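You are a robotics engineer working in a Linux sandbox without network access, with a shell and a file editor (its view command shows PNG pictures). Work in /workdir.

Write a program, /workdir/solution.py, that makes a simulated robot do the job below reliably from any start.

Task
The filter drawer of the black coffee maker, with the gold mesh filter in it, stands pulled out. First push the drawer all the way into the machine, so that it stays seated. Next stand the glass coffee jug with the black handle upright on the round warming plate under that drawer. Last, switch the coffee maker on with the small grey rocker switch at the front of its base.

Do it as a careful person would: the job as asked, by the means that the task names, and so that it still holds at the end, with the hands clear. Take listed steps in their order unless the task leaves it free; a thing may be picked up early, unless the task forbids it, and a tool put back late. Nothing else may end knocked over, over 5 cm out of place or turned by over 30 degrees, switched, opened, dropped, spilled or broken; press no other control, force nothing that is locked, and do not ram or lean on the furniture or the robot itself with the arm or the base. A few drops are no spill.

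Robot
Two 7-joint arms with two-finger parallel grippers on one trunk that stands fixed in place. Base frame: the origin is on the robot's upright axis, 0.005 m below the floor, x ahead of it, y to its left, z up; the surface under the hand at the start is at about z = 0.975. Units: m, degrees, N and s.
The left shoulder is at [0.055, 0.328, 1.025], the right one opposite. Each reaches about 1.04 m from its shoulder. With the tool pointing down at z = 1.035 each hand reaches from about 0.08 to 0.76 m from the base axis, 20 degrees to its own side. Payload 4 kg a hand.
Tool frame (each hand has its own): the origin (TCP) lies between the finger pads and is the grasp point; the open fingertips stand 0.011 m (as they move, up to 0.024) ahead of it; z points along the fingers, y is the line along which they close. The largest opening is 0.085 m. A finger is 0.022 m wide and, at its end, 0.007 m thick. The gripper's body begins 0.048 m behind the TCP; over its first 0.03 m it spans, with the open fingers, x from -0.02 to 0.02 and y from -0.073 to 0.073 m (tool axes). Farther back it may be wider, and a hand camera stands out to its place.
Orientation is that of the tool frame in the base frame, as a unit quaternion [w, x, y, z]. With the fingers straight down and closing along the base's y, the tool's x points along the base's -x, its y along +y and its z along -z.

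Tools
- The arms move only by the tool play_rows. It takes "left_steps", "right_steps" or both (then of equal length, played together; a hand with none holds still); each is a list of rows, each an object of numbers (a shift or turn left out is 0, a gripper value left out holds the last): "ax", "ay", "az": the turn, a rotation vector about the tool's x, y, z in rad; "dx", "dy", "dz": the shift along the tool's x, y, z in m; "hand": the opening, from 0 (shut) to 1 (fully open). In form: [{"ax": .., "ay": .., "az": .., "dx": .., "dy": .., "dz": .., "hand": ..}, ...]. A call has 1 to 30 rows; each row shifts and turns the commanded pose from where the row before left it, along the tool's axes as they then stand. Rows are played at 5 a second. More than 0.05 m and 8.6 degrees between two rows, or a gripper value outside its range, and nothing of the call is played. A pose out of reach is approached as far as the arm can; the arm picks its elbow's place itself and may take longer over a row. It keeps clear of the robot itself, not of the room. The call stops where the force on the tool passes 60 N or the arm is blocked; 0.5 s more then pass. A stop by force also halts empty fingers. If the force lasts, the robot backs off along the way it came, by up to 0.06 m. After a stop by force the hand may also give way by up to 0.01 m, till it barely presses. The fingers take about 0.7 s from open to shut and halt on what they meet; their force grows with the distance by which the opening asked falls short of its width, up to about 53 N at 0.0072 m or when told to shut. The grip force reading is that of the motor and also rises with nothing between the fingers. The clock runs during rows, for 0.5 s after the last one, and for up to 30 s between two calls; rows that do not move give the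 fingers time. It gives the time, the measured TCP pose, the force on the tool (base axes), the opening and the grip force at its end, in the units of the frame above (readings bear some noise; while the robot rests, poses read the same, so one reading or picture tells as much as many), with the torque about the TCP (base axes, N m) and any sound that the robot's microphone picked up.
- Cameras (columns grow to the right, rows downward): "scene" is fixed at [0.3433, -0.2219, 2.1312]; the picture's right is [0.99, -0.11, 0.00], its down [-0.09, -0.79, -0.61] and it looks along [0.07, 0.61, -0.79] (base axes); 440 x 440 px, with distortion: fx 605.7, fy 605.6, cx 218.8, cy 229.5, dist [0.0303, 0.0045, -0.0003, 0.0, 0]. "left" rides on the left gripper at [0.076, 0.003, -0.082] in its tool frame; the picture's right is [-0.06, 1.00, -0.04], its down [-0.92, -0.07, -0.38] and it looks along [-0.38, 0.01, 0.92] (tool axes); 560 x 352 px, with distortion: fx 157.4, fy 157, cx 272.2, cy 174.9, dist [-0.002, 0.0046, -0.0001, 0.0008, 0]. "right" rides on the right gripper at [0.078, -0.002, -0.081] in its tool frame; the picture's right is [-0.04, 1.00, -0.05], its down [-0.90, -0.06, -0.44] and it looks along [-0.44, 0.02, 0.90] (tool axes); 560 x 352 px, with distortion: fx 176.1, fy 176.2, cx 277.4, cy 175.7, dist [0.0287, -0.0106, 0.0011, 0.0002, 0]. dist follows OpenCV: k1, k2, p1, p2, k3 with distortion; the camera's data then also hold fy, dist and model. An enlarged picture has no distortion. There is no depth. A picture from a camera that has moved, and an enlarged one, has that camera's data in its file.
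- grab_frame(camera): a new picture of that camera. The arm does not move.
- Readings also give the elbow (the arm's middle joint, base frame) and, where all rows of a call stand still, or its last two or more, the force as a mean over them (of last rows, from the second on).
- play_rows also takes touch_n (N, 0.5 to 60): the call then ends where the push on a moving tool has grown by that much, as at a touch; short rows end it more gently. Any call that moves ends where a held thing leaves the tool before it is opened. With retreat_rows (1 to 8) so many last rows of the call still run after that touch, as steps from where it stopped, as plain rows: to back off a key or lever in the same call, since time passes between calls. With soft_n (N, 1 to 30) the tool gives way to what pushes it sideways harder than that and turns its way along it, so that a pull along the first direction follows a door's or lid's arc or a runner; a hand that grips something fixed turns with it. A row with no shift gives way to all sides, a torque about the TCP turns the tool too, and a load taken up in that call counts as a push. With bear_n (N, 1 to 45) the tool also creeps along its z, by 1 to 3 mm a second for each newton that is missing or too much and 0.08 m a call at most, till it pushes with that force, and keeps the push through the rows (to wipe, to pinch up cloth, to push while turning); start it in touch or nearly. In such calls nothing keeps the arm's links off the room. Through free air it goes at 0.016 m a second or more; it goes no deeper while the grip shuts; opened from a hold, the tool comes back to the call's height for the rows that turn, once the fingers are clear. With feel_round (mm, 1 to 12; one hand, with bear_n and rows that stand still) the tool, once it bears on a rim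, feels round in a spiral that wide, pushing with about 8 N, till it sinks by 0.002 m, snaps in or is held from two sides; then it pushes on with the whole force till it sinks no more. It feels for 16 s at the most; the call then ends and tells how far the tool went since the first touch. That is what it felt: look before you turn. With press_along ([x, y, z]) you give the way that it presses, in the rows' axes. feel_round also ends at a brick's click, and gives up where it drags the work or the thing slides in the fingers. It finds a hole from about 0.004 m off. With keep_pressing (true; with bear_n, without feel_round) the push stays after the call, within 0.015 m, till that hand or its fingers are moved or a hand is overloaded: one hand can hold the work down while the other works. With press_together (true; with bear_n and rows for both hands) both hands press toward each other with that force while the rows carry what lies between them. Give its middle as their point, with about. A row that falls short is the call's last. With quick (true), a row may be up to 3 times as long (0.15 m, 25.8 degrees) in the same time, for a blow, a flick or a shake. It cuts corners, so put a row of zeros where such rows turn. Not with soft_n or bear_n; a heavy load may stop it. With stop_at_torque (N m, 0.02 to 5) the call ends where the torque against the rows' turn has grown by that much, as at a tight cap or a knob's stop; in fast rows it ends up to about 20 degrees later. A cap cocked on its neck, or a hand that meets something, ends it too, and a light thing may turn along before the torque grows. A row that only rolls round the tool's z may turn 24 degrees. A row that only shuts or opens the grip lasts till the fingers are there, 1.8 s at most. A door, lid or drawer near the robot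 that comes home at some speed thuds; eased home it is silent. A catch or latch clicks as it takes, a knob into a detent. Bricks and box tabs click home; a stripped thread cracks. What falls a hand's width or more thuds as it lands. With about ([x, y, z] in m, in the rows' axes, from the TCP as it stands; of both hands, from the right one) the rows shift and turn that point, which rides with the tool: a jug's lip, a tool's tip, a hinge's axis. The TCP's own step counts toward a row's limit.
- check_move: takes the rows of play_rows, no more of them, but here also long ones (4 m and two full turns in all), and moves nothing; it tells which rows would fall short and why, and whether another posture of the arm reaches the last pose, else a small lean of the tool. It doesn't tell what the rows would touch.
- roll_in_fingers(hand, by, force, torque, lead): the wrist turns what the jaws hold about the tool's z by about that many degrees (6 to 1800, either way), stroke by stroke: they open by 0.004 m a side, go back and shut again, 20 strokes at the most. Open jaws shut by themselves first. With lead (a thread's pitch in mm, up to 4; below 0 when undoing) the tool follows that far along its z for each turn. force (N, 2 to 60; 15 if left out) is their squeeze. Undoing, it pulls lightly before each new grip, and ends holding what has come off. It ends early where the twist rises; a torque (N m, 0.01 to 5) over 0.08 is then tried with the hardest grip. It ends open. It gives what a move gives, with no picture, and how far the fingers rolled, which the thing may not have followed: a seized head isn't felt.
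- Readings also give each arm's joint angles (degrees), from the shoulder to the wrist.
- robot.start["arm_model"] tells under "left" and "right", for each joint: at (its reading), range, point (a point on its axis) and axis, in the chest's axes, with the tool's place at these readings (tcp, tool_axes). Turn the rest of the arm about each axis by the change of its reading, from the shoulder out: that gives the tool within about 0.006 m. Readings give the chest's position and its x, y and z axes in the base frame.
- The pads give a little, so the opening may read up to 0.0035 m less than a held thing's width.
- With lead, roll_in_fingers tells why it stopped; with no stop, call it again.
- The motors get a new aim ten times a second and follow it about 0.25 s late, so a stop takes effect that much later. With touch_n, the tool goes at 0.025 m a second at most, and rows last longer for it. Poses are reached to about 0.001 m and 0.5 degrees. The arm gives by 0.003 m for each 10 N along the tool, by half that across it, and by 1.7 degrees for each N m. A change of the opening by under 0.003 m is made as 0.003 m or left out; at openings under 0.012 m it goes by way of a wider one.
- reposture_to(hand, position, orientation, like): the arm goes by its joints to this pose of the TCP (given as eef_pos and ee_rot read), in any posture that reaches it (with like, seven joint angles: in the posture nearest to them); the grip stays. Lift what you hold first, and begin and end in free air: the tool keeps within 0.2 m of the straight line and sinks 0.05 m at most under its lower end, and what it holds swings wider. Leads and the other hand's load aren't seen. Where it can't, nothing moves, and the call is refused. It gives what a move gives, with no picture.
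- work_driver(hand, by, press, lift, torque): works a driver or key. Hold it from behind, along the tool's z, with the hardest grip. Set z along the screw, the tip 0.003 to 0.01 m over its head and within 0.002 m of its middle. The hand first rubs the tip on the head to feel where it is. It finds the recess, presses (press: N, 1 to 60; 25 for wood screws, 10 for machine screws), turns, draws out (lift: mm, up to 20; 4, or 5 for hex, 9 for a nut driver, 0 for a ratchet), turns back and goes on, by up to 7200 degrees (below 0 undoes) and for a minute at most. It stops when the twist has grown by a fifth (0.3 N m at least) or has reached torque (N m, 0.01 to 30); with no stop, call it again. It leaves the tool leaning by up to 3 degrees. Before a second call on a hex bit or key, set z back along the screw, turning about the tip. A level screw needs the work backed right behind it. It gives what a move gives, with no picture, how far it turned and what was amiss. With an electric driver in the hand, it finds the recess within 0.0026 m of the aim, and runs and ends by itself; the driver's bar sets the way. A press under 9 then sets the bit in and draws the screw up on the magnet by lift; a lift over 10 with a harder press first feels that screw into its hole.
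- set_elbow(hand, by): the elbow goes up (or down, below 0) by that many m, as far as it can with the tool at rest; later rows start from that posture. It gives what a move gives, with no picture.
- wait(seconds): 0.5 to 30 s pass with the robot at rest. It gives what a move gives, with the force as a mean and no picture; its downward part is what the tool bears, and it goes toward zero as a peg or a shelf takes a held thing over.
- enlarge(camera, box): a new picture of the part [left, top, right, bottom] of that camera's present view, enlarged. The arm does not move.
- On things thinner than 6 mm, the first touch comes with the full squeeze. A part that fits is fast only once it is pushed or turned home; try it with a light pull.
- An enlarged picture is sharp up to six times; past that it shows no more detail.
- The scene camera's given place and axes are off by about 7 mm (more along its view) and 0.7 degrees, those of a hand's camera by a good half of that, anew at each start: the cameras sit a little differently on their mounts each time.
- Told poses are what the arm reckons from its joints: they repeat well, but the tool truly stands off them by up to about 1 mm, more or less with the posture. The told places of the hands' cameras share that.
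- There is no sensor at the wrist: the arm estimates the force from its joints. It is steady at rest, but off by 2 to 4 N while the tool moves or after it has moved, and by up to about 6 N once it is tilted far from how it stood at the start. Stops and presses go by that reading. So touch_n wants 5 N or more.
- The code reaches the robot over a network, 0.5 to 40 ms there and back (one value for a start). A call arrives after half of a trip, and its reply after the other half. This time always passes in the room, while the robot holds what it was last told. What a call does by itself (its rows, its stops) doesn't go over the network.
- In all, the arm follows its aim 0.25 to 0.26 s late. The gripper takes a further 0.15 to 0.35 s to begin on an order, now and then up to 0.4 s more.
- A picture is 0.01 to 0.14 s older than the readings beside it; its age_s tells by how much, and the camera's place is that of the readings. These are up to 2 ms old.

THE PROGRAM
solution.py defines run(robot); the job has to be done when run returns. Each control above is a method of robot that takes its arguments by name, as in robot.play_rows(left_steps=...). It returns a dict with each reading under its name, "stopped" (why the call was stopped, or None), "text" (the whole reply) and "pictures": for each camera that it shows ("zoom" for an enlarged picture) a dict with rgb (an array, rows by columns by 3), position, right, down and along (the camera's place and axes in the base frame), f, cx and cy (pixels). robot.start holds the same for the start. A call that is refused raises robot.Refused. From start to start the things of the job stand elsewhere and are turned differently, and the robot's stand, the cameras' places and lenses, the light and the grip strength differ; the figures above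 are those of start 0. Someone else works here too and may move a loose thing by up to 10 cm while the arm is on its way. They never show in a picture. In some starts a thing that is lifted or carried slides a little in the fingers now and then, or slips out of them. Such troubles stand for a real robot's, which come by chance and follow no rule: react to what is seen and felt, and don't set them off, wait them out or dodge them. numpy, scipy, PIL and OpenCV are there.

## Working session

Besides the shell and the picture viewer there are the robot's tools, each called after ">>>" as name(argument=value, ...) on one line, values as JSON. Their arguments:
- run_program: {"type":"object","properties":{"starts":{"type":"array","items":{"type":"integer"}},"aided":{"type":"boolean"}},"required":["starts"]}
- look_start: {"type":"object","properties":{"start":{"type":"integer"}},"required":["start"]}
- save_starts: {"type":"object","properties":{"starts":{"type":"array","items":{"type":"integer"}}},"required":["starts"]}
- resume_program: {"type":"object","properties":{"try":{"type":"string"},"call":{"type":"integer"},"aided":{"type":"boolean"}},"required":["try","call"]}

Start 0 reads:
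clock: 0.0
left_eef_pos: [0.3734, 0.3347, 1.1292]
left_ee_rot: [0.0, 0.001, 1.0, -0.001]
left_contact_force: [0.0, 0.0, 0.0]
left_wrist_torque: [0.0, 0.0, 0.0]
left_gripper_width: 0.0853
left_grip_force: 0.1
left_joint angles: [-109.3, -21.1, -77.2, 89.9, -20.7, 94.8, -148.7]
left_elbow: [0.1018, 0.1782, 1.4151]
right_eef_pos: [0.3733, -0.3362, 1.129]
right_ee_rot: [0.0, 0.001, 1.0, -0.002]
right_contact_force: [0.0, 0.0, 0.0]
right_wrist_torque: [0.0, 0.0, 0.0]
right_gripper_width: 0.0853
right_grip_force: 0.2
right_joint angles: [116.8, -41.9, 60.1, 92.8, 37.5, 107.4, 128.2]
right_elbow: [0.1919, -0.573, 1.342]
chest position: [-0.0001, -0.0001, 1.0249]
chest axes: [[1.0, 0.0, 0.0], [0.0, 1.0, 0.0], [0.0, 0.0, 1.0]]
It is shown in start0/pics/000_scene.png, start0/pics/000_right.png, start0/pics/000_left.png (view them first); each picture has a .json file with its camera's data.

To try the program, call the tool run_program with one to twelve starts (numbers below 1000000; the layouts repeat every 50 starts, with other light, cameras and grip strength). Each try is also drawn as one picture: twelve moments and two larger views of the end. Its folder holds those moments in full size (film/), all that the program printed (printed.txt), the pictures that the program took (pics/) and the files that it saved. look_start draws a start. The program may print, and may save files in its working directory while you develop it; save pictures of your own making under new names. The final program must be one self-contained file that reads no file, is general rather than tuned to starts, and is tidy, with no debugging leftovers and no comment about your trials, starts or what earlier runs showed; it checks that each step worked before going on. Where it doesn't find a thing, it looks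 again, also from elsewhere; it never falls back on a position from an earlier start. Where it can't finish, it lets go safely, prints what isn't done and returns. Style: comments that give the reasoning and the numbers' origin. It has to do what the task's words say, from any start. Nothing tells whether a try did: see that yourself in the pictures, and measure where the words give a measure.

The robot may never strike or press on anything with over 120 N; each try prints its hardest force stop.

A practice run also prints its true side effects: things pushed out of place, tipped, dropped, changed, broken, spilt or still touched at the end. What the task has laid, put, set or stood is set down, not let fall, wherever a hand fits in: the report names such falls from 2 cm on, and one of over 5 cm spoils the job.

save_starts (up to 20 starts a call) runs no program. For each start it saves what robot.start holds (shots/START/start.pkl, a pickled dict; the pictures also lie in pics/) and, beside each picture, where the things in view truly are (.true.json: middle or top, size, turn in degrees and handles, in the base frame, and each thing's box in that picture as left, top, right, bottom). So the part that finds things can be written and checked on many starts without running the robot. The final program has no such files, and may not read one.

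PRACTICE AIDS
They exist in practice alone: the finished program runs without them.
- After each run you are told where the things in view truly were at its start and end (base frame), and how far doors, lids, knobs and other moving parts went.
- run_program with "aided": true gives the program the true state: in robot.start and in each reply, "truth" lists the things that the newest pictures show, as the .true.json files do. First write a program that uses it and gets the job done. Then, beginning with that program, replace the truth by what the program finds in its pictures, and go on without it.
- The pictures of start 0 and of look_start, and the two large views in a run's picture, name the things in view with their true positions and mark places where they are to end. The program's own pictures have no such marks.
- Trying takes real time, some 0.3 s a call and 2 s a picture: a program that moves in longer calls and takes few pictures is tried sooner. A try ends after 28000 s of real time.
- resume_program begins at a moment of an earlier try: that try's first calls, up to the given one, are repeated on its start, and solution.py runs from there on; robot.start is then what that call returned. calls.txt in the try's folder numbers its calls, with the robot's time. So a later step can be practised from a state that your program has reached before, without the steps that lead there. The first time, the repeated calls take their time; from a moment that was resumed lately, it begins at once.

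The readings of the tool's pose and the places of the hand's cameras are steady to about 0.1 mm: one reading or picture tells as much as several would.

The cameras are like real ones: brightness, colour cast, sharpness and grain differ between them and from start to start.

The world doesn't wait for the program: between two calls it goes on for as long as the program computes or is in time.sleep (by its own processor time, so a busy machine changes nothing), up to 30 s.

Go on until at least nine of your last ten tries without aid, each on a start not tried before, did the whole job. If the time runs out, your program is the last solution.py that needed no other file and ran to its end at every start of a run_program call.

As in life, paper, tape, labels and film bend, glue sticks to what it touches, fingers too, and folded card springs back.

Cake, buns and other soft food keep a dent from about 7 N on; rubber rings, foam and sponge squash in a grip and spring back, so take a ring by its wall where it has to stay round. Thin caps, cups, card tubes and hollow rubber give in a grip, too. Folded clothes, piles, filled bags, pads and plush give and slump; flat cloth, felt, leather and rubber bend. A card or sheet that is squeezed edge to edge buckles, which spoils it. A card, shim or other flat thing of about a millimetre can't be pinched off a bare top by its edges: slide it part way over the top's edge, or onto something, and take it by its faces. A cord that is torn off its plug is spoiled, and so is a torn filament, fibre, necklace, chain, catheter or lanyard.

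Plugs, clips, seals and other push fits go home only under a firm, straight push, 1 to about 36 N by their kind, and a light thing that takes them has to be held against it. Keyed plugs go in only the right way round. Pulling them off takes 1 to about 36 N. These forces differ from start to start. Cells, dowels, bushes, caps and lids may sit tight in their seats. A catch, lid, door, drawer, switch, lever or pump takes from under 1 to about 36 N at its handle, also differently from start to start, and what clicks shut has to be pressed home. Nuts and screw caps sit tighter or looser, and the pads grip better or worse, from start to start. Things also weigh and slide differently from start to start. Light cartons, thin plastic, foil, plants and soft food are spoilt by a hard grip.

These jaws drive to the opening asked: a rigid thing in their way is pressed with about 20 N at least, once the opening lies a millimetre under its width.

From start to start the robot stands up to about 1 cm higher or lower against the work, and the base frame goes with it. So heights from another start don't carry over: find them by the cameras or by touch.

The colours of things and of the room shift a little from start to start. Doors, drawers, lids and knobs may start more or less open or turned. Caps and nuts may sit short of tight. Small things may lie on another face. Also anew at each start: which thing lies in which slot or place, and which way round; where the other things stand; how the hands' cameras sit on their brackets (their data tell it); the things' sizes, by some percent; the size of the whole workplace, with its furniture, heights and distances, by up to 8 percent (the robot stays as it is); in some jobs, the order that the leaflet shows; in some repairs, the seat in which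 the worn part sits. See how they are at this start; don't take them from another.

```bash
cd /workdir && ls -laR . | head -50 && cat start0/pics/*.json; nproc; python3 -c "import cv2, scipy, numpy; print(cv2.__version__, scipy.__version__, numpy.__version__)"; pip list 2>/dev/null
```

```text
.:
total 16
drwxr-xr-x  4 agent agent 4096 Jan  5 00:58 .
drwxr-xr-x 22 root  root  4096 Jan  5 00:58 ..
drwxr-xr-x  2 agent agent 4096 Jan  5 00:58 pics
drwxr-xr-x  3 agent agent 4096 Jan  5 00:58 start0

./pics:
total 8
drwxr-xr-x 2 agent agent 4096 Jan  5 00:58 .
drwxr-xr-x 4 agent agent 4096 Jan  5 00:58 ..

./start0:
total 12
drwxr-xr-x 3 agent agent 4096 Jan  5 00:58 .
drwxr-xr-x 4 agent agent 4096 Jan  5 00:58 ..
drwxr-xr-x 2 agent agent 4096 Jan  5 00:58 pics

./start0/pics:
total 808
drwxr-xr-x 2 agent agent   4096 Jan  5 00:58 .
drwxr-xr-x 3 agent agent   4096 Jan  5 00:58 ..
-rw-r--r-- 1 agent agent    274 Jan  1  1970 000_left.json
-rw-r--r-- 1 agent agent 261873 Jan  1  1970 000_left.png
-rw-r--r-- 1 agent agent    276 Jan  1  1970 000_right.json
-rw-r--r-- 1 agent agent 289834 Jan  1  1970 000_right.png
-rw-r--r-- 1 agent agent    274 Jan  1  1970 000_scene.json
-rw-r--r-- 1 agent agent 253156 Jan  1  1970 000_scene.png
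{"position": [0.2979, 0.3389, 1.21], "right": [0.0576, 0.9978, 0.0331], "down": [0.9216, -0.0659, 0.3824], "along": [0.3838, 0.0085, -0.9234], "f": 157.4, "cx": 272.2, "cy": 174.9, "fy": 157.0, "dist": [-0.002, 0.0046, -0.0001, 0.0008, 0], "model": "radial", "age_s": 0.022}{"position": [0.2943, -0.3381, 1.2102], "right": [0.0425, 0.9982, 0.0414], "down": [0.8975, -0.0563, 0.4374], "along": [0.439, 0.0186, -0.8983], "f": 176.1, "cx": 277.4, "cy": 175.7, "fy": 176.2, "dist": [0.0287, -0.0106, 0.0011, 0.0002, 0], "model": "radial", "age_s": 0.015}{"position": [0.3433, -0.2219, 2.1312], "right": [0.9937, -0.1124, 0.0], "down": [-0.0888, -0.7852, -0.6128], "along": [0.0689, 0.6089, -0.7902], "f": 605.7, "cx": 218.8, "cy": 229.5, "fy": 605.6, "dist": [0.0303, 0.0045, -0.0003, 0.0, 0], "model": "radial", "age_s": 0.021}2
4.12.0 1.16.1 2.3.5
```

View /workdir/start0/pics/000_scene.png

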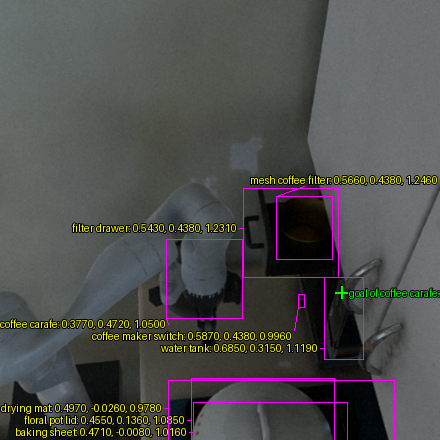

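View /workdir/start0/pics/000_right.png

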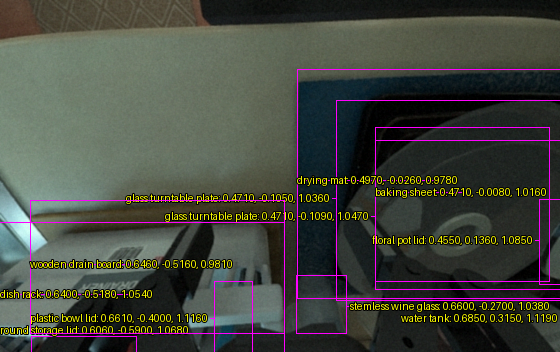

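View /workdir/start0/pics/000_left.png

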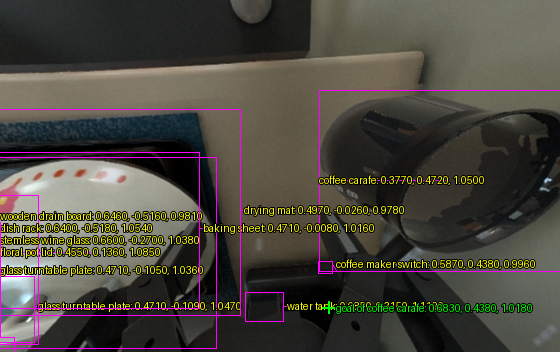

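>>> save_starts(starts=[0,1,2,3,4,5,6,7,8,9,10,11,12,13,14,15,16,17,18,19])

```text
shots/0: start.pkl, pics/000_scene.true.json, pics/000_right.true.json, pics/000_left.true.json
shots/1: start.pkl, pics/000_scene.true.json, pics/000_right.true.json, pics/000_left.true.json
shots/2: start.pkl, pics/000_scene.true.json, pics/000_right.true.json, pics/000_left.true.json
shots/3: start.pkl, pics/000_scene.true.json, pics/000_right.true.json, pics/000_left.true.json
shots/4: start.pkl, pics/000_scene.true.json, pics/000_right.true.json, pics/000_left.true.json
shots/5: start.pkl, pics/000_scene.true.json, pics/000_right.true.json, pics/000_left.true.json
shots/6: start.pkl, pics/000_scene.true.json, pics/000_right.true.json, pics/000_left.true.json
shots/7: start.pkl, pics/000_scene.true.json, pics/000_right.true.json, pics/000_left.true.json
shots/8: start.pkl, pics/000_scene.true.json, pics/000_right.true.json, pics/000_left.true.json
shots/9: start.pkl, pics/000_scene.true.json, pics/000_right.true.json, pics/000_left.true.json
shots/10: start.pkl, pics/000_scene.true.json, pics/000_right.true.json, pics/000_left.true.json
shots/11: start.pkl, pics/000_scene.true.json, pics/000_right.true.json, pics/000_left.true.json
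shots/12: start.pkl, pics/000_scene.true.json, pics/000_right.true.json, pics/000_left.true.json
shots/13: start.pkl, pics/000_scene.true.json, pics/000_right.true.json, pics/000_left.true.json
shots/14: start.pkl, pics/000_scene.true.json, pics/000_right.true.json, pics/000_left.true.json
shots/15: start.pkl, pics/000_scene.true.json, pics/000_right.true.json, pics/000_left.true.json
shots/16: start.pkl, pics/000_scene.true.json, pics/000_right.true.json, pics/000_left.true.json
shots/17: start.pkl, pics/000_scene.true.json, pics/000_right.true.json, pics/000_left.true.json
shots/18: start.pkl, pics/000_scene.true.json, pics/000_right.true.json, pics/000_left.true.json
shots/19: start.pkl, pics/000_scene.true.json, pics/000_right.true.json, pics/000_left.true.json
```

>>> look_start(start=1)

```text
clock: 0.0
left_eef_pos: [0.3116, 0.3382, 1.2047]
left_ee_rot: [0.0, 0.001, 1.0, 0.0]
left_contact_force: [0.0, 0.0, 0.0]
left_wrist_torque: [0.0, 0.0, 0.0]
left_gripper_width: 0.085
left_grip_force: 0.0
left_joint angles: [-92.1, -20.2, -55.1, 82.9, -17.3, 108.1, -146.8]
left_elbow: [0.0571, 0.1801, 1.418]
right_eef_pos: [0.3691, 0.0739, 1.205]
right_ee_rot: [0.001, 0.001, 1.0, 0.001]
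right_contact_force: [0.0, 0.0, 0.0]
right_wrist_torque: [0.0, 0.0, 0.0]
right_gripper_width: 0.085
right_grip_force: 0.2
right_joint angles: [52.7, 32.0, 0.8, 33.0, -0.5, 114.9, 127.7]
right_elbow: [0.1989, -0.156, 1.382]
chest position: [-0.0, -0.0001, 1.0249]
chest axes: [[1.0, 0.0, 0.0], [0.0, 1.0, 0.0], [0.0, 0.0, 1.0]]
pictures: runs/002_start1/pics/000_scene.png, runs/002_start1/pics/000_right.png, runs/002_start1/pics/000_left.png
```

```bash
cd /workdir && ls shots/0/pics; cat shots/0/pics/000_scene.true.json; echo; cat shots/0/pics/000_left.true.json; python3 -c "
import pickle
d=pickle.load(open('shots/0/start.pkl','rb'))
for k,v in d.items():
    if k=='pictures':
        for c,p in v.items(): print(c,{a:(b if a!='rgb' else b.shape) for a,b in p.items()})
    else: print(k,v)
"
```

```text
000_left.json
000_left.png
000_left.true.json
000_right.json
000_right.png
000_right.true.json
000_scene.json
000_scene.png
000_scene.true.json
{"time_s": 0.0, "things": [{"name": "filter drawer", "centre": [0.543, 0.438, 1.231], "handles": [[0.461, 0.438, 1.253]], "moves": "slides", "axis": [-1.0, 0.0, 0.0], "now": 0.114, "shut_open": [0.0, 0.133], "box": [243, 188, 338, 277]}, {"name": "coffee carafe", "centre": [0.377, 0.472, 1.05], "size": [0.134, 0.181, 0.149], "yaw": 63.0, "tilt": 0, "foot_top_z": [0.975, 1.124], "handles": [[0.449, 0.436, 1.058]], "box": [166, 239, 242, 318]}, {"name": "warming plate", "top": [0.683, 0.438, 1.018], "size": [0.136, 0.136], "yaw": -90.0}, {"name": "coffee maker switch", "centre": [0.587, 0.438, 0.996], "handles": [[0.583, 0.438, 0.995]], "moves": "turns", "axis": [0.0, 1.0, 0.0], "pivot": [0.589, 0.438, 0.997], "now": -12.0, "shut_open": [-12.0, 12.0], "box": [298, 294, 304, 307]}, {"name": "floral pot lid", "centre": [0.455, 0.136,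 1.085], "size": [0.25, 0.25, 0.095], "yaw": -90.0, "tilt": 7, "foot_top_z": [1.022, 1.148], "handles": [[0.455, 0.141, 1.124]], "box": [191, 378, 334, 460]}, {"name": "mesh coffee filter", "centre": [0.566, 0.438, 1.246], "size": [0.106, 0.106, 0.071], "yaw": -90.0, "tilt": 0, "foot_top_z": [1.211, 1.282], "box": [276, 196, 332, 259]}, {"name": "glass turntable plate", "centre": [0.471, -0.109, 1.047], "size": [0.238, 0.238, 0.011], "yaw": -90.0, "tilt": 0, "foot_top_z": [1.042, 1.053]}, {"name": "glass turntable plate", "centre": [0.471, -0.105, 1.036], "size": [0.305, 0.305, 0.011], "yaw": -90.0, "tilt": 0, "foot_top_z": [1.03, 1.042]}, {"name": "plastic bowl lid", "centre": [0.661, -0.4, 1.116], "size": [0.255, 0.255, 0.015], "yaw": 90.0, "tilt": 95, "foot_top_z": [0.989, 1.244]}, {"name": "stemless wine glass", "centre": [0.66, -0.27, 1.038], "size": [0.076, 0.076, 0.115], "yaw": -90.0, "tilt": 0, "foot_top_z": [0.98, 1.095]}, {"name": "water tank", "centre": [0.685, 0.315, 1.119], "size": [0.066, 0.143, 0.202], "yaw": -90.0, "tilt": 0, "foot_top_z": [1.018, 1.219], "box": [324, 277, 363, 359]}, {"name": "dish rack", "centre": [0.64, -0.518, 1.054], "size": [0.365, 0.35, 0.136], "yaw": -90.0, "tilt": 0, "foot_top_z": [0.986, 1.122]}, {"name": "round storage lid", "centre": [0.606, -0.59, 1.068], "size": [0.157, 0.157, 0.021], "yaw": -90.0, "tilt": 93, "foot_top_z": [0.989, 1.147]}, {"name": "wooden drain board", "centre": [0.646, -0.516, 0.981], "size": [0.366, 0.393, 0.011], "yaw": -90.0, "tilt": 0, "foot_top_z": [0.975, 0.986]}, {"name": "baking sheet", "centre": [0.471, -0.008, 1.016], "size": [0.403, 0.265, 0.028], "yaw": -89.0, "tilt": 0, "foot_top_z": [1.002, 1.03], "box": [193, 402, 347, 460]}, {"name": "drying mat", "centre": [0.497, -0.026, 0.978], "size":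 [0.553, 0.415, 0.005], "yaw": -90.0, "tilt": 0, "foot_top_z": [0.975, 0.98], "box": [168, 380, 394, 460]}]}
{"time_s": 0.0, "things": [{"name": "filter drawer", "centre": [0.543, 0.438, 1.231], "handles": [[0.461, 0.438, 1.253]], "moves": "slides", "axis": [-1.0, 0.0, 0.0], "now": 0.114, "shut_open": [0.0, 0.133]}, {"name": "coffee carafe", "centre": [0.377, 0.472, 1.05], "size": [0.134, 0.181, 0.149], "yaw": 63.0, "tilt": 0, "foot_top_z": [0.975, 1.124], "handles": [[0.449, 0.436, 1.058]], "box": [319, 90, 575, 271]}, {"name": "warming plate", "top": [0.683, 0.438, 1.018], "size": [0.136, 0.136], "yaw": -90.0}, {"name": "coffee maker switch", "centre": [0.587, 0.438, 0.996], "handles": [[0.583, 0.438, 0.995]], "moves": "turns", "axis": [0.0, 1.0, 0.0], "pivot": [0.589, 0.438, 0.997], "now": -12.0, "shut_open": [-12.0, 12.0], "box": [318, 261, 332, 273]}, {"name": "floral pot lid", "centre": [0.455, 0.136, 1.085], "size": [0.25, 0.25, 0.095], "yaw": -90.0, "tilt": 7, "foot_top_z": [1.022, 1.148], "handles": [[0.455, 0.141, 1.124]], "box": [-35, 157, 216, 348]}, {"name": "mesh coffee filter", "centre": [0.566, 0.438, 1.246], "size": [0.106, 0.106, 0.071], "yaw": -90.0, "tilt": 0, "foot_top_z": [1.211, 1.282]}, {"name": "glass turntable plate", "centre": [0.471, -0.109, 1.047], "size": [0.238, 0.238, 0.011], "yaw": -90.0, "tilt": 0, "foot_top_z": [1.042, 1.053], "box": [-34, 276, 34, 342]}, {"name": "glass turntable plate", "centre": [0.471, -0.105, 1.036], "size": [0.305, 0.305, 0.011], "yaw": -90.0, "tilt": 0, "foot_top_z": [1.03, 1.042], "box": [-34, 195, 38, 344]}, {"name": "plastic bowl lid", "centre": [0.661, -0.4, 1.116], "size": [0.255, 0.255, 0.015], "yaw": 90.0, "tilt": 95, "foot_top_z": [0.989, 1.244]}, {"name": "stemless wine glass", "centre": [0.66, -0.27, 1.038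], "size": [0.076, 0.076, 0.115], "yaw": -90.0, "tilt": 0, "foot_top_z": [0.98, 1.095], "box": [-36, 340, -17, 355]}, {"name": "water tank", "centre": [0.685, 0.315, 1.119], "size": [0.066, 0.143, 0.202], "yaw": -90.0, "tilt": 0, "foot_top_z": [1.018, 1.219], "box": [245, 292, 283, 321]}, {"name": "dish rack", "centre": [0.64, -0.518, 1.054], "size": [0.365, 0.35, 0.136], "yaw": -90.0, "tilt": 0, "foot_top_z": [0.986, 1.122], "box": [-37, 351, -24, 367]}, {"name": "round storage lid", "centre": [0.606, -0.59, 1.068], "size": [0.157, 0.157, 0.021], "yaw": -90.0, "tilt": 93, "foot_top_z": [0.989, 1.147]}, {"name": "wooden drain board", "centre": [0.646, -0.516, 0.981], "size": [0.366, 0.393, 0.011], "yaw": -90.0, "tilt": 0, "foot_top_z": [0.975, 0.986], "box": [-37, 337, 14, 368]}, {"name": "baking sheet", "centre": [0.471, -0.008, 1.016], "size": [0.403, 0.265, 0.028], "yaw": -89.0, "tilt": 0, "foot_top_z": [1.002, 1.03], "box": [-31, 152, 199, 308]}, {"name": "drying mat", "centre": [0.497, -0.026, 0.978], "size": [0.553, 0.415, 0.005], "yaw": -90.0, "tilt": 0, "foot_top_z": [0.975, 0.98], "box": [-31, 109, 240, 315]}]}stopped None
text clock: 0.0
left_eef_pos: [0.3734, 0.3347, 1.1292]
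left_ee_rot: [0.0, 0.001, 1.0, -0.001]
left_contact_force: [0.0, 0.0, 0.0]
left_wrist_torque: [0.0, 0.0, 0.0]
left_gripper_width: 0.0853
left_grip_force: 0.1
left_joint angles: [-109.3, -21.1, -77.2, 89.9, -20.7, 94.8, -148.7]
left_elbow: [0.1018, 0.1782, 1.4151]
right_eef_pos: [0.3733, -0.3362, 1.129]
right_ee_rot: [0.0, 0.001, 1.0, -0.002]
right_contact_force: [0.0, 0.0, 0.0]
right_wrist_torque: [0.0, 0.0, 0.0]
right_gripper_width: 0.0853
right_grip_force: 0.2
right_joint angles: [116.8, -41.9, 60.1, 92.8, 37.5, 107.4, 128.2]
right_elbow: [0.1919, -0.573, 1.342]
chest position: [-0.0001, -0.0001, 1.0249]
chest axes: [[1.0, 0.0, 0.0], [0.0, 1.0, 0.0], [0.0, 0.0, 1.0]]
clock 0.0
left_eef_pos [0.3734, 0.3347, 1.1292]
left_ee_rot [0.0, 0.001, 1.0, -0.001]
left_contact_force [0.0, 0.0, 0.0]
left_wrist_torque [0.0, 0.0, 0.0]
left_gripper_width 0.0853
left_grip_force 0.1
left_joint angles [-109.3, -21.1, -77.2, 89.9, -20.7, 94.8, -148.7]
left_elbow [0.1018, 0.1782, 1.4151]
right_eef_pos [0.3733, -0.3362, 1.129]
right_ee_rot [0.0, 0.001, 1.0, -0.002]
right_contact_force [0.0, 0.0, 0.0]
right_wrist_torque [0.0, 0.0, 0.0]
right_gripper_width 0.0853
right_grip_force 0.2
right_joint angles [116.8, -41.9, 60.1, 92.8, 37.5, 107.4, 128.2]
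right_elbow [0.1919, -0.573, 1.342]
chest position [-0.0001, -0.0001, 1.0249]
chest axes [[1.0, 0.0, 0.0], [0.0, 1.0, 0.0], [0.0, 0.0, 1.0]]
scene {'position': array([ 0.3433, -0.2219,  2.1312]), 'right': array([ 0.9937, -0.1124,  0.    ]), 'down': array([-0.0888, -0.7852, -0.6128]), 'along': array([ 0.0689,  0.6089, -0.7902]), 'f': 605.7, 'cx': 218.8, 'cy': 229.5, 'fy': 605.6, 'dist': array([ 0.0303,  0.0045, -0.0003,  0.    ,  0.    ]), 'model': 'radial', 'age_s': 0.021, 'rgb': (440, 440, 3)}
right {'position': array([ 0.2943, -0.3381,  1.2102]), 'right': array([0.0425, 0.9982, 0.0414]), 'down': array([ 0.8975, -0.0563,  0.4374]), 'along': array([ 0.439 ,  0.0186, -0.8983]), 'f': 176.1, 'cx': 277.4, 'cy': 175.7, 'fy': 176.2, 'dist': array([ 0.0287, -0.0106,  0.0011,  0.0002,  0.    ]), 'model': 'radial', 'age_s': 0.015, 'rgb': (352, 560, 3)}
left {'position': array([0.2979, 0.3389, 1.21  ]), 'right': array([0.0576, 0.9978, 0.0331]), 'down': array([ 0.9216, -0.0659,  0.3824]), 'along': array([ 0.3838,  0.0085, -0.9234]), 'f': 157.4, 'cx': 272.2, 'cy': 174.9, 'fy': 157.0, 'dist': array([-0.002 ,  0.0046, -0.0001,  0.0008,  0.    ]), 'model': 'radial', 'age_s': 0.022, 'rgb': (352, 560, 3)}
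arm_model {'left': {'at': [-109.27, -21.07, -77.2, 89.87, -20.69, 94.77, -148.75], 'range': [[-175.0, 175.0], [-126.0, 126.0], [-175.0, 175.0], [2.0, 145.0], [-175.0, 175.0], [-117.0, 117.0], [-175.0, 175.0]], 'point': [[0.06, 0.33, -0.1284], [0.0549, 0.3282, 0.0], [0.0739, 0.2547, 0.1963], [0.1021, 0.1783, 0.3904], [0.283, 0.2809, 0.4052], [0.3734, 0.3355, 0.4139], [0.3735, 0.3349, 0.2464]], 'axis': [[0.0, 0.0, -1.0], [-0.944, -0.3301, 0.0], [0.1187, -0.3394, 0.9331], [-0.5095, 0.7858, 0.3506], [0.8525, 0.5163, 0.0817], [-0.5179, 0.8555, -0.0017], [-0.0003, -0.0022, -1.0]], 'slides': [False, False, False, False, False, False, False], 'tcp': [0.3734, 0.3346, 0.1044], 'tool_axes': [[-1.0, 0.0011, 0.0003], [0.0011, 1.0, -0.0021], [-0.0003, -0.0022, -1.0]]}, 'right': {'at': [116.77, -41.91, 60.08, 92.79, 37.45, 107.41, 128.22], 'range': [[-175.0, 175.0], [-126.0, 126.0], [-175.0, 175.0], [2.0, 145.0], [-175.0, 175.0], [-117.0, 117.0], [-175.0, 175.0]], 'point': [[0.06, -0.33, -0.1284], [0.0648, -0.3276, 0.0], [0.1338, -0.4502, 0.1566], [0.1924, -0.5734, 0.3168], [0.3109, -0.4148, 0.3823], [0.3734, -0.3353, 0.4138], [0.3733, -0.3357, 0.2463]], 'axis': [[0.0, 0.0, 1.0], [-0.8928, -0.4505, 0.0], [-0.3009, 0.5963, -0.7442], [-0.7359, 0.3511, 0.5789], [-0.5912, -0.75, -0.2966], [-0.7849, 0.6196, -0.0023], [-0.0002, 0.0035, 1.0]], 'slides': [False, False, False, False, False, False, False], 'tcp': [0.3733, -0.3362, 0.1043], 'tool_axes': [[-1.0, 0.0012, -0.0002], [0.0012, 1.0, -0.0035], [0.0002, -0.0035, -1.0]]}}
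```

View /workdir/runs/002_start1/pics/000_scene.png

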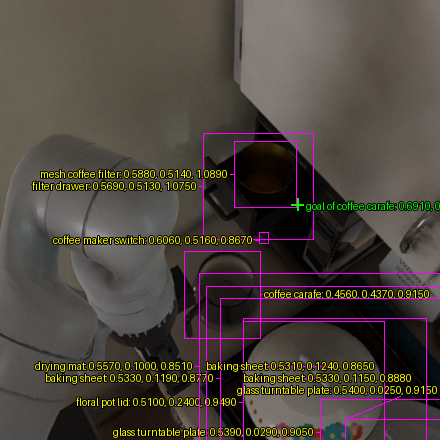

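>>> save_starts(starts=[20,21,22,23,24,25,26,27,28,29,30,31,32,33,34,35,36,37,38,39])

```text
shots/20: start.pkl, pics/000_scene.true.json, pics/000_right.true.json, pics/000_left.true.json
shots/21: start.pkl, pics/000_scene.true.json, pics/000_right.true.json, pics/000_left.true.json
shots/22: start.pkl, pics/000_scene.true.json, pics/000_right.true.json, pics/000_left.true.json
shots/23: start.pkl, pics/000_scene.true.json, pics/000_right.true.json, pics/000_left.true.json
shots/24: start.pkl, pics/000_scene.true.json, pics/000_right.true.json, pics/000_left.true.json
shots/25: start.pkl, pics/000_scene.true.json, pics/000_right.true.json, pics/000_left.true.json
shots/26: start.pkl, pics/000_scene.true.json, pics/000_right.true.json, pics/000_left.true.json
shots/27: start.pkl, pics/000_scene.true.json, pics/000_right.true.json, pics/000_left.true.json
shots/28: start.pkl, pics/000_scene.true.json, pics/000_right.true.json, pics/000_left.true.json
shots/29: start.pkl, pics/000_scene.true.json, pics/000_right.true.json, pics/000_left.true.json
shots/30: start.pkl, pics/000_scene.true.json, pics/000_right.true.json, pics/000_left.true.json
shots/31: start.pkl, pics/000_scene.true.json, pics/000_right.true.json, pics/000_left.true.json
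shots/32: start.pkl, pics/000_scene.true.json, pics/000_right.true.json, pics/000_left.true.json
shots/33: start.pkl, pics/000_scene.true.json, pics/000_right.true.json, pics/000_left.true.json
shots/34: start.pkl, pics/000_scene.true.json, pics/000_right.true.json, pics/000_left.true.json
shots/35: start.pkl, pics/000_scene.true.json, pics/000_right.true.json, pics/000_left.true.json
shots/36: start.pkl, pics/000_scene.true.json, pics/000_right.true.json, pics/000_left.true.json
shots/37: start.pkl, pics/000_scene.true.json, pics/000_right.true.json, pics/000_left.true.json
shots/38: start.pkl, pics/000_scene.true.json, pics/000_right.true.json, pics/000_left.true.json
shots/39: start.pkl, pics/000_scene.true.json, pics/000_right.true.json, pics/000_left.true.json
```

```bash
cd /workdir && mkdir -p dev && cat > dev/tab.py <<'E'
import pickle,json,glob,numpy as np
for s in range(40):
    d=pickle.load(open(f'shots/{s}/start.pkl','rb'))
    T={}
    for c in ('scene','left','right'):
        for t in json.load(open(f'shots/{s}/pics/000_{c}.true.json'))['things']: T[t['name']]=t
    dr=T['filter drawer'];c=T['coffee carafe'];p=T['warming plate'];sw=T['coffee maker switch']
    h=np.array(c['handles'][0])-c['centre']
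    print(s,'plate',p['top'],p['size'][0],p['yaw'],'| dr',dr['now'],dr['shut_open'][1],'| car',c['centre'][:2],c['foot_top_z'][0],c['size'],'hang %.0f'%np.degrees(np.arctan2(h[1],h[0])),'| L',np.round(d['left_eef_pos'],2),'R',np.round(d['right_eef_pos'],2),'cam',np.round(d['pictures']['scene']['position'],2), d['pictures']['scene']['f'],d['pictures']['left']['f'])
E
python3 dev/tab.py
python3 - <<'E'
import cv2,numpy as np
for k in range(2):
    ims=[cv2.imread(f'/workdir/shots/{s}/pics/000_scene.png') for s in range(k*12,k*12+12)]
    print([i.shape for i in ims])
    ims=[cv2.resize(i,(440,440)) for i in ims]
    ims=[(255*(i/255.)**0.6).astype(np.uint8) for i in ims]
    cv2.imwrite(f'/workdir/dev/sheet{k}.png',np.vstack([np.hstack(ims[r*4:r*4+4]) for r in range(3)]))
E
```

```text
0 plate [0.683, 0.438, 1.018] 0.136 -90.0 | dr 0.114 0.133 | car [0.377, 0.472] 0.975 [0.134, 0.181, 0.149] hang -27 | L [0.37 0.33 1.13] R [ 0.37 -0.34  1.13] cam [ 0.34 -0.22  2.13] 605.7 157.4
1 plate [0.691, 0.522, 0.887] 0.12 -86.0 | dr 0.0997 0.117 | car [0.456, 0.437] 0.849 [0.118, 0.16, 0.132] hang -165 | L [0.31 0.34 1.2 ] R [0.37 0.07 1.2 ] cam [0.28 0.13 1.84] 563.6 161.0
2 plate [0.766, 0.385, 1.001] 0.134 -95.0 | dr 0.1105 0.131 | car [0.421, 0.398] 0.959 [0.132, 0.178, 0.147] hang 4 | L [0.37 0.34 1.13] R [ 0.37 -0.34  1.13] cam [ 0.46 -0.16  2.15] 587.9 144.9
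3 plate [0.754, 0.376, 0.904] 0.123 -95.0 | dr 0.1149 0.12 | car [0.439, 0.413] 0.866 [0.121, 0.163, 0.134] hang 160 | L [0.3  0.35 1.23] R [0.37 0.04 1.23] cam [0.41 0.05 1.9 ] 593.8 143.0
4 plate [0.735, 0.379, 1.031] 0.138 -95.0 | dr 0.1211 0.135 | car [0.382, 0.347] 0.988 [0.136, 0.184, 0.152] hang -33 | L [0.37 0.34 1.13] R [ 0.37 -0.34  1.13] cam [ 0.16 -0.01  2.15] 611.8 152.8
5 plate [0.632, 0.519, 0.93] 0.124 -84.0 | dr 0.1163 0.121 | car [0.297, 0.492] 0.891 [0.122, 0.165, 0.136] hang 126 | L [0.22 0.31 1.25] R [ 0.37 -0.34  1.13] cam [ 0.32 -0.07  2.09] 617.9 205.4
6 plate [0.718, 0.48, 0.895] 0.119 -85.0 | dr 0.1073 0.117 | car [0.401, 0.474] 0.857 [0.117, 0.159, 0.131] hang -137 | L [0.38 0.39 1.21] R [0.38 0.01 1.21] cam [0.44 0.11 1.9 ] 611.8 162.0
7 plate [0.786, 0.424, 0.893] 0.12 -94.0 | dr 0.1069 0.117 | car [0.516, 0.439] 0.856 [0.118, 0.16, 0.132] hang -122 | L [0.25 0.39 1.24] R [0.37 0.04 1.21] cam [ 0.35 -0.13  2.2 ] 617.9 142.2
[(440, 440, 3), (440, 440, 3), (440, 440, 3), (440, 440, 3), (440, 440, 3), (440, 440, 3), (440, 440, 3), (440, 440, 3), (440, 440, 3), (440, 440, 3), (440, 440, 3), (440, 440, 3)]
[(440, 440, 3), (440, 440, 3), (440, 440, 3), (440, 440, 3), (440, 440, 3), (440, 440, 3), (440, 440, 3), (440, 440, 3), (440, 440, 3), (440, 440, 3), (440, 440, 3), (440, 440, 3)]Traceback (most recent call last):
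  File "/workdir/dev/tab.py", line 7, in <module>
    dr=T['filter drawer'];c=T['coffee carafe'];p=T['warming plate'];sw=T['coffee maker switch']
                                                 ~^^^^^^^^^^^^^^^^^
KeyError: 'warming plate'
```

View /workdir/dev/sheet0.png

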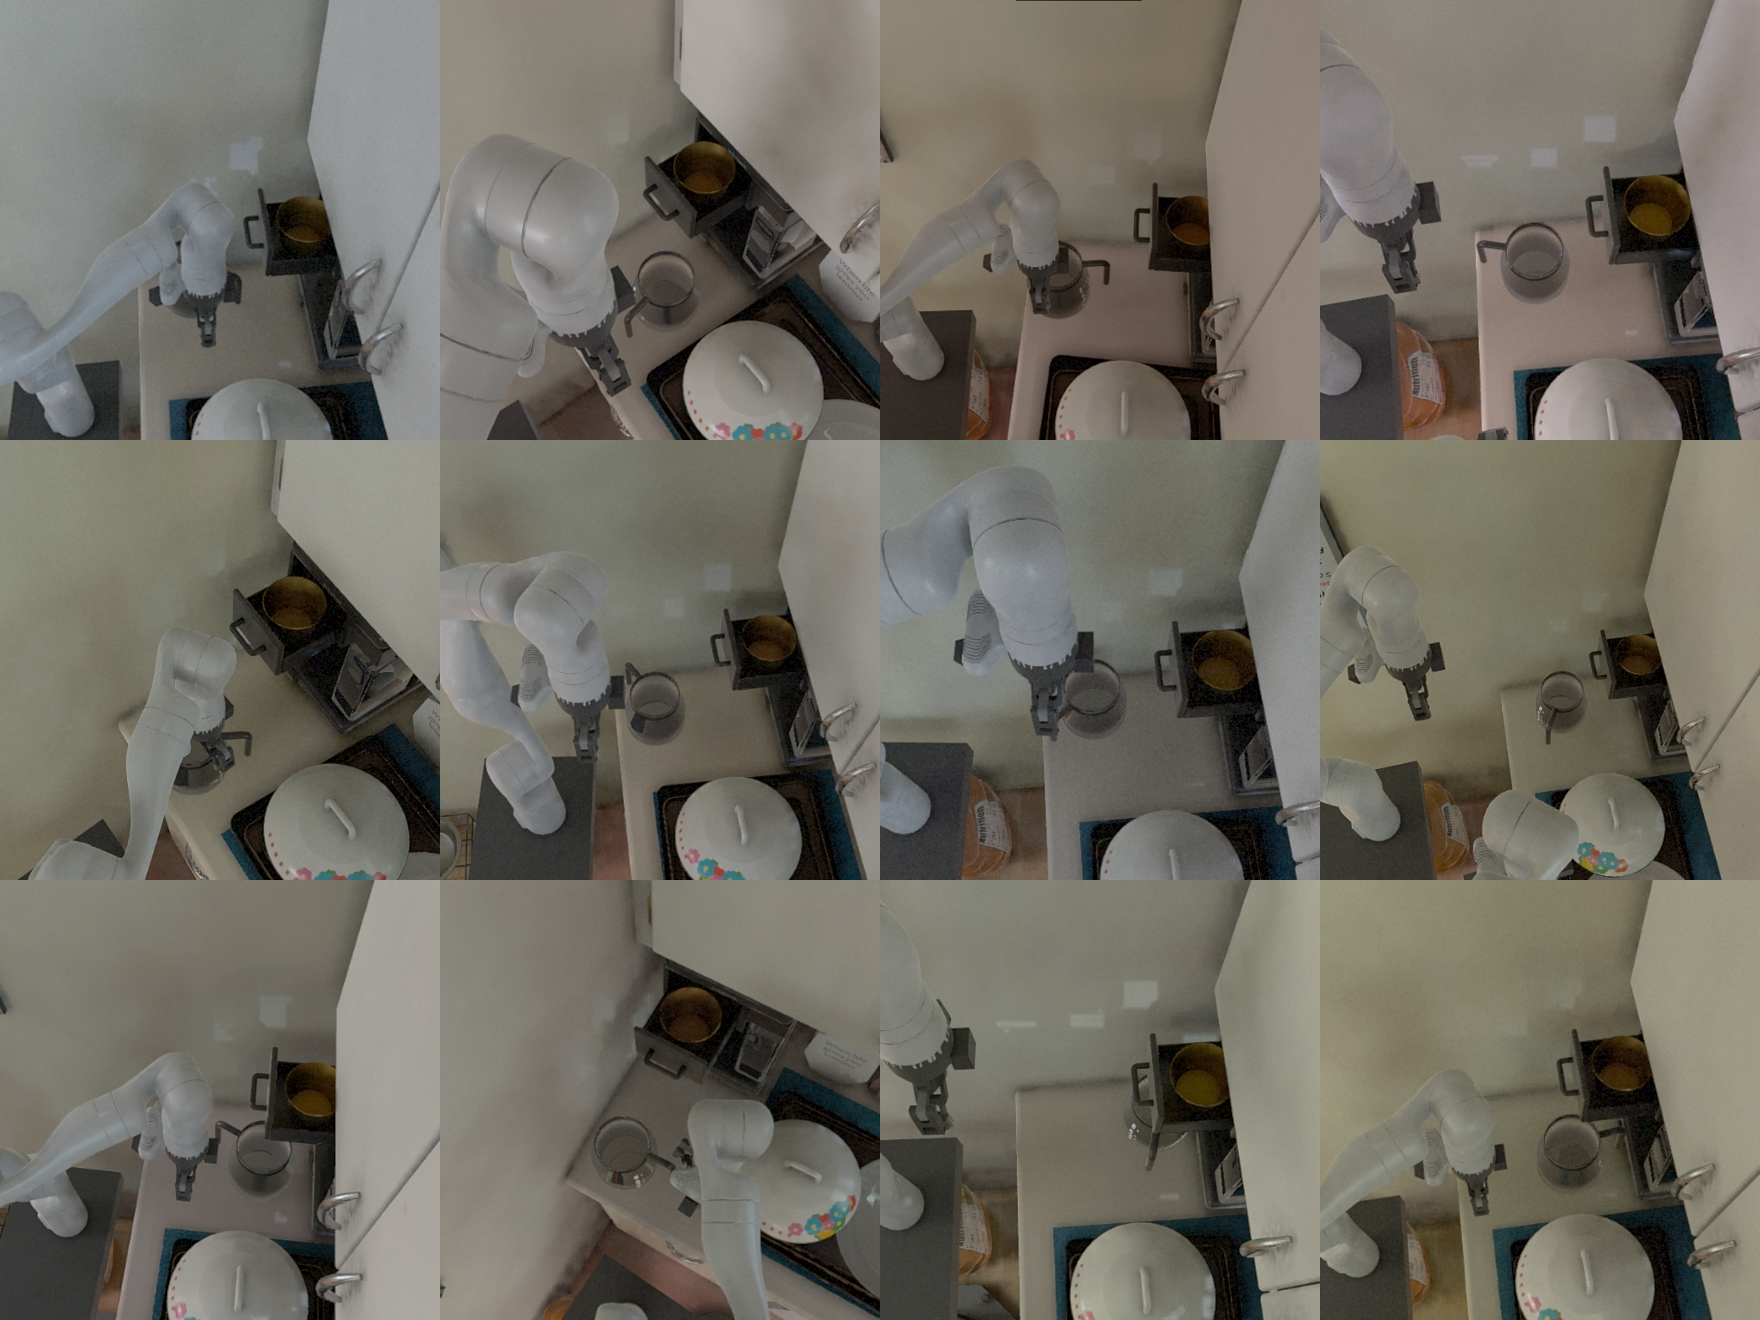

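```bash
cd /workdir && cat > dev/tab.py <<'E'
import pickle,json,glob,numpy as np
np.set_printoptions(precision=3,suppress=True,linewidth=200)
def truth(s):
    T={}
    for c in ('scene','left','right'):
        for t in json.load(open(f'/workdir/shots/{s}/pics/000_{c}.true.json'))['things']: T[t['name']]=t
    return T
if __name__=='__main__':
  for s in range(40):
    d=pickle.load(open(f'shots/{s}/start.pkl','rb'))
    T=truth(s)
    dr=T['filter drawer'];c=T['coffee carafe'];p=T.get('warming plate');sw=T.get('coffee maker switch')
    h=np.array(c['handles'][0])-c['centre']
    a=-np.array(dr['axis']); k=dr['shut_open'][1]/0.133
    R=np.array([a,[-a[1],a[0],0],[0,0,1]])
    hs=np.array(dr['handles'][0])+a*dr['now']; o=hs.copy(); o[2]=c['foot_top_z'][0]
    o+=a*0.108*k
    loc=lambda q:(R@(np.array(q)-o))/k
    print(s,'o',o,'k %.3f yaw %.1f'%(k,np.degrees(np.arctan2(a[1],a[0]))),'now %.3f'%(dr['now']/k),'car',loc(c['centre'])[:2],'%.3f'%(c['size'][2]/k),'h %.0f'%np.degrees(np.arctan2(h[1],h[0])),'pl',loc(p['top']) if p else None,'fil',loc(T['mesh coffee filter']['centre'])+[dr['now']/k,0,0],'lid',loc(T['floral pot lid']['centre']),'L',np.round(d['left_eef_pos'],2),'R',np.round(d['right_eef_pos'],2))
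E
python3 dev/tab.py
```

```text
0 o [0.683 0.438 0.975] k 1.000 yaw -0.0 now 0.114 car [-0.306  0.034] 0.149 h -27 pl [0.    0.    0.043] fil [-0.003  0.     0.271] lid [-0.228 -0.302  0.11 ] L [0.37 0.33 1.13] R [ 0.37 -0.34  1.13]
1 o [0.691 0.522 0.849] k 0.880 yaw 4.0 now 0.113 car [-0.274 -0.078] 0.150 h -165 pl [0.    0.    0.043] fil [-0.004 -0.001  0.273] lid [-0.228 -0.306  0.114] L [0.31 0.34 1.2 ] R [0.37 0.07 1.2 ]
2 o [0.767 0.384 0.959] k 0.985 yaw -5.1 now 0.112 car [-0.352 -0.018] 0.149 h 4 pl [-0.001  0.     0.043] fil [-0.004  0.     0.271] lid [-0.227 -0.308  0.109] L [0.37 0.34 1.13] R [ 0.37 -0.34  1.13]
3 o [0.754 0.377 0.866] k 0.902 yaw -5.1 now 0.127 car [-0.353  0.009] 0.149 h 160 pl [-0.    -0.001  0.042] fil [-0.005 -0.001  0.27 ] lid [-0.229 -0.304  0.111] L [0.3  0.35 1.23] R [0.37 0.04 1.23]
4 o [0.736 0.378 0.988] k 1.015 yaw -5.1 now 0.119 car [-0.346 -0.062] 0.150 h -33 pl [-0.001  0.001  0.042] fil [-0.005  0.001  0.271] lid [-0.229 -0.307  0.108] L [0.37 0.34 1.13] R [ 0.37 -0.34  1.13]
5 o [0.631 0.52  0.891] k 0.910 yaw 6.3 now 0.128 car [-0.367  0.01 ] 0.149 h 126 pl [ 0.001 -0.001  0.043] fil [-0.002 -0.001  0.271] lid [-0.227 -0.305  0.11 ] L [0.22 0.31 1.25] R [ 0.37 -0.34  1.13]
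6 o [0.718 0.481 0.857] k 0.880 yaw 5.1 now 0.122 car [-0.361  0.024] 0.149 h -137 pl [-0.    -0.001  0.043] fil [-0.004 -0.     0.271] lid [-0.229 -0.305  0.11 ] L [0.38 0.39 1.21] R [0.38 0.01 1.21]Traceback (most recent call last):
  File "/workdir/dev/tab.py", line 19, in <module>
    print(s,'o',o,'k %.3f yaw %.1f'%(k,np.degrees(np.arctan2(a[1],a[0]))),'now %.3f'%(dr['now']/k),'car',loc(c['centre'])[:2],'%.3f'%(c['size'][2]/k),'h %.0f'%np.degrees(np.arctan2(h[1],h[0])),'pl',loc(p['top']) if p else None,'fil',loc(T['mesh coffee filter']['centre'])+[dr['now']/k,0,0],'lid',loc(T['floral pot lid']['centre']),'L',np.round(d['left_eef_pos'],2),'R',np.round(d['right_eef_pos'],2))
                                                                                                                                                                                                                                             ~^^^^^^^^^^^^^^^^^^^^^^
KeyError: 'mesh coffee filter'
```

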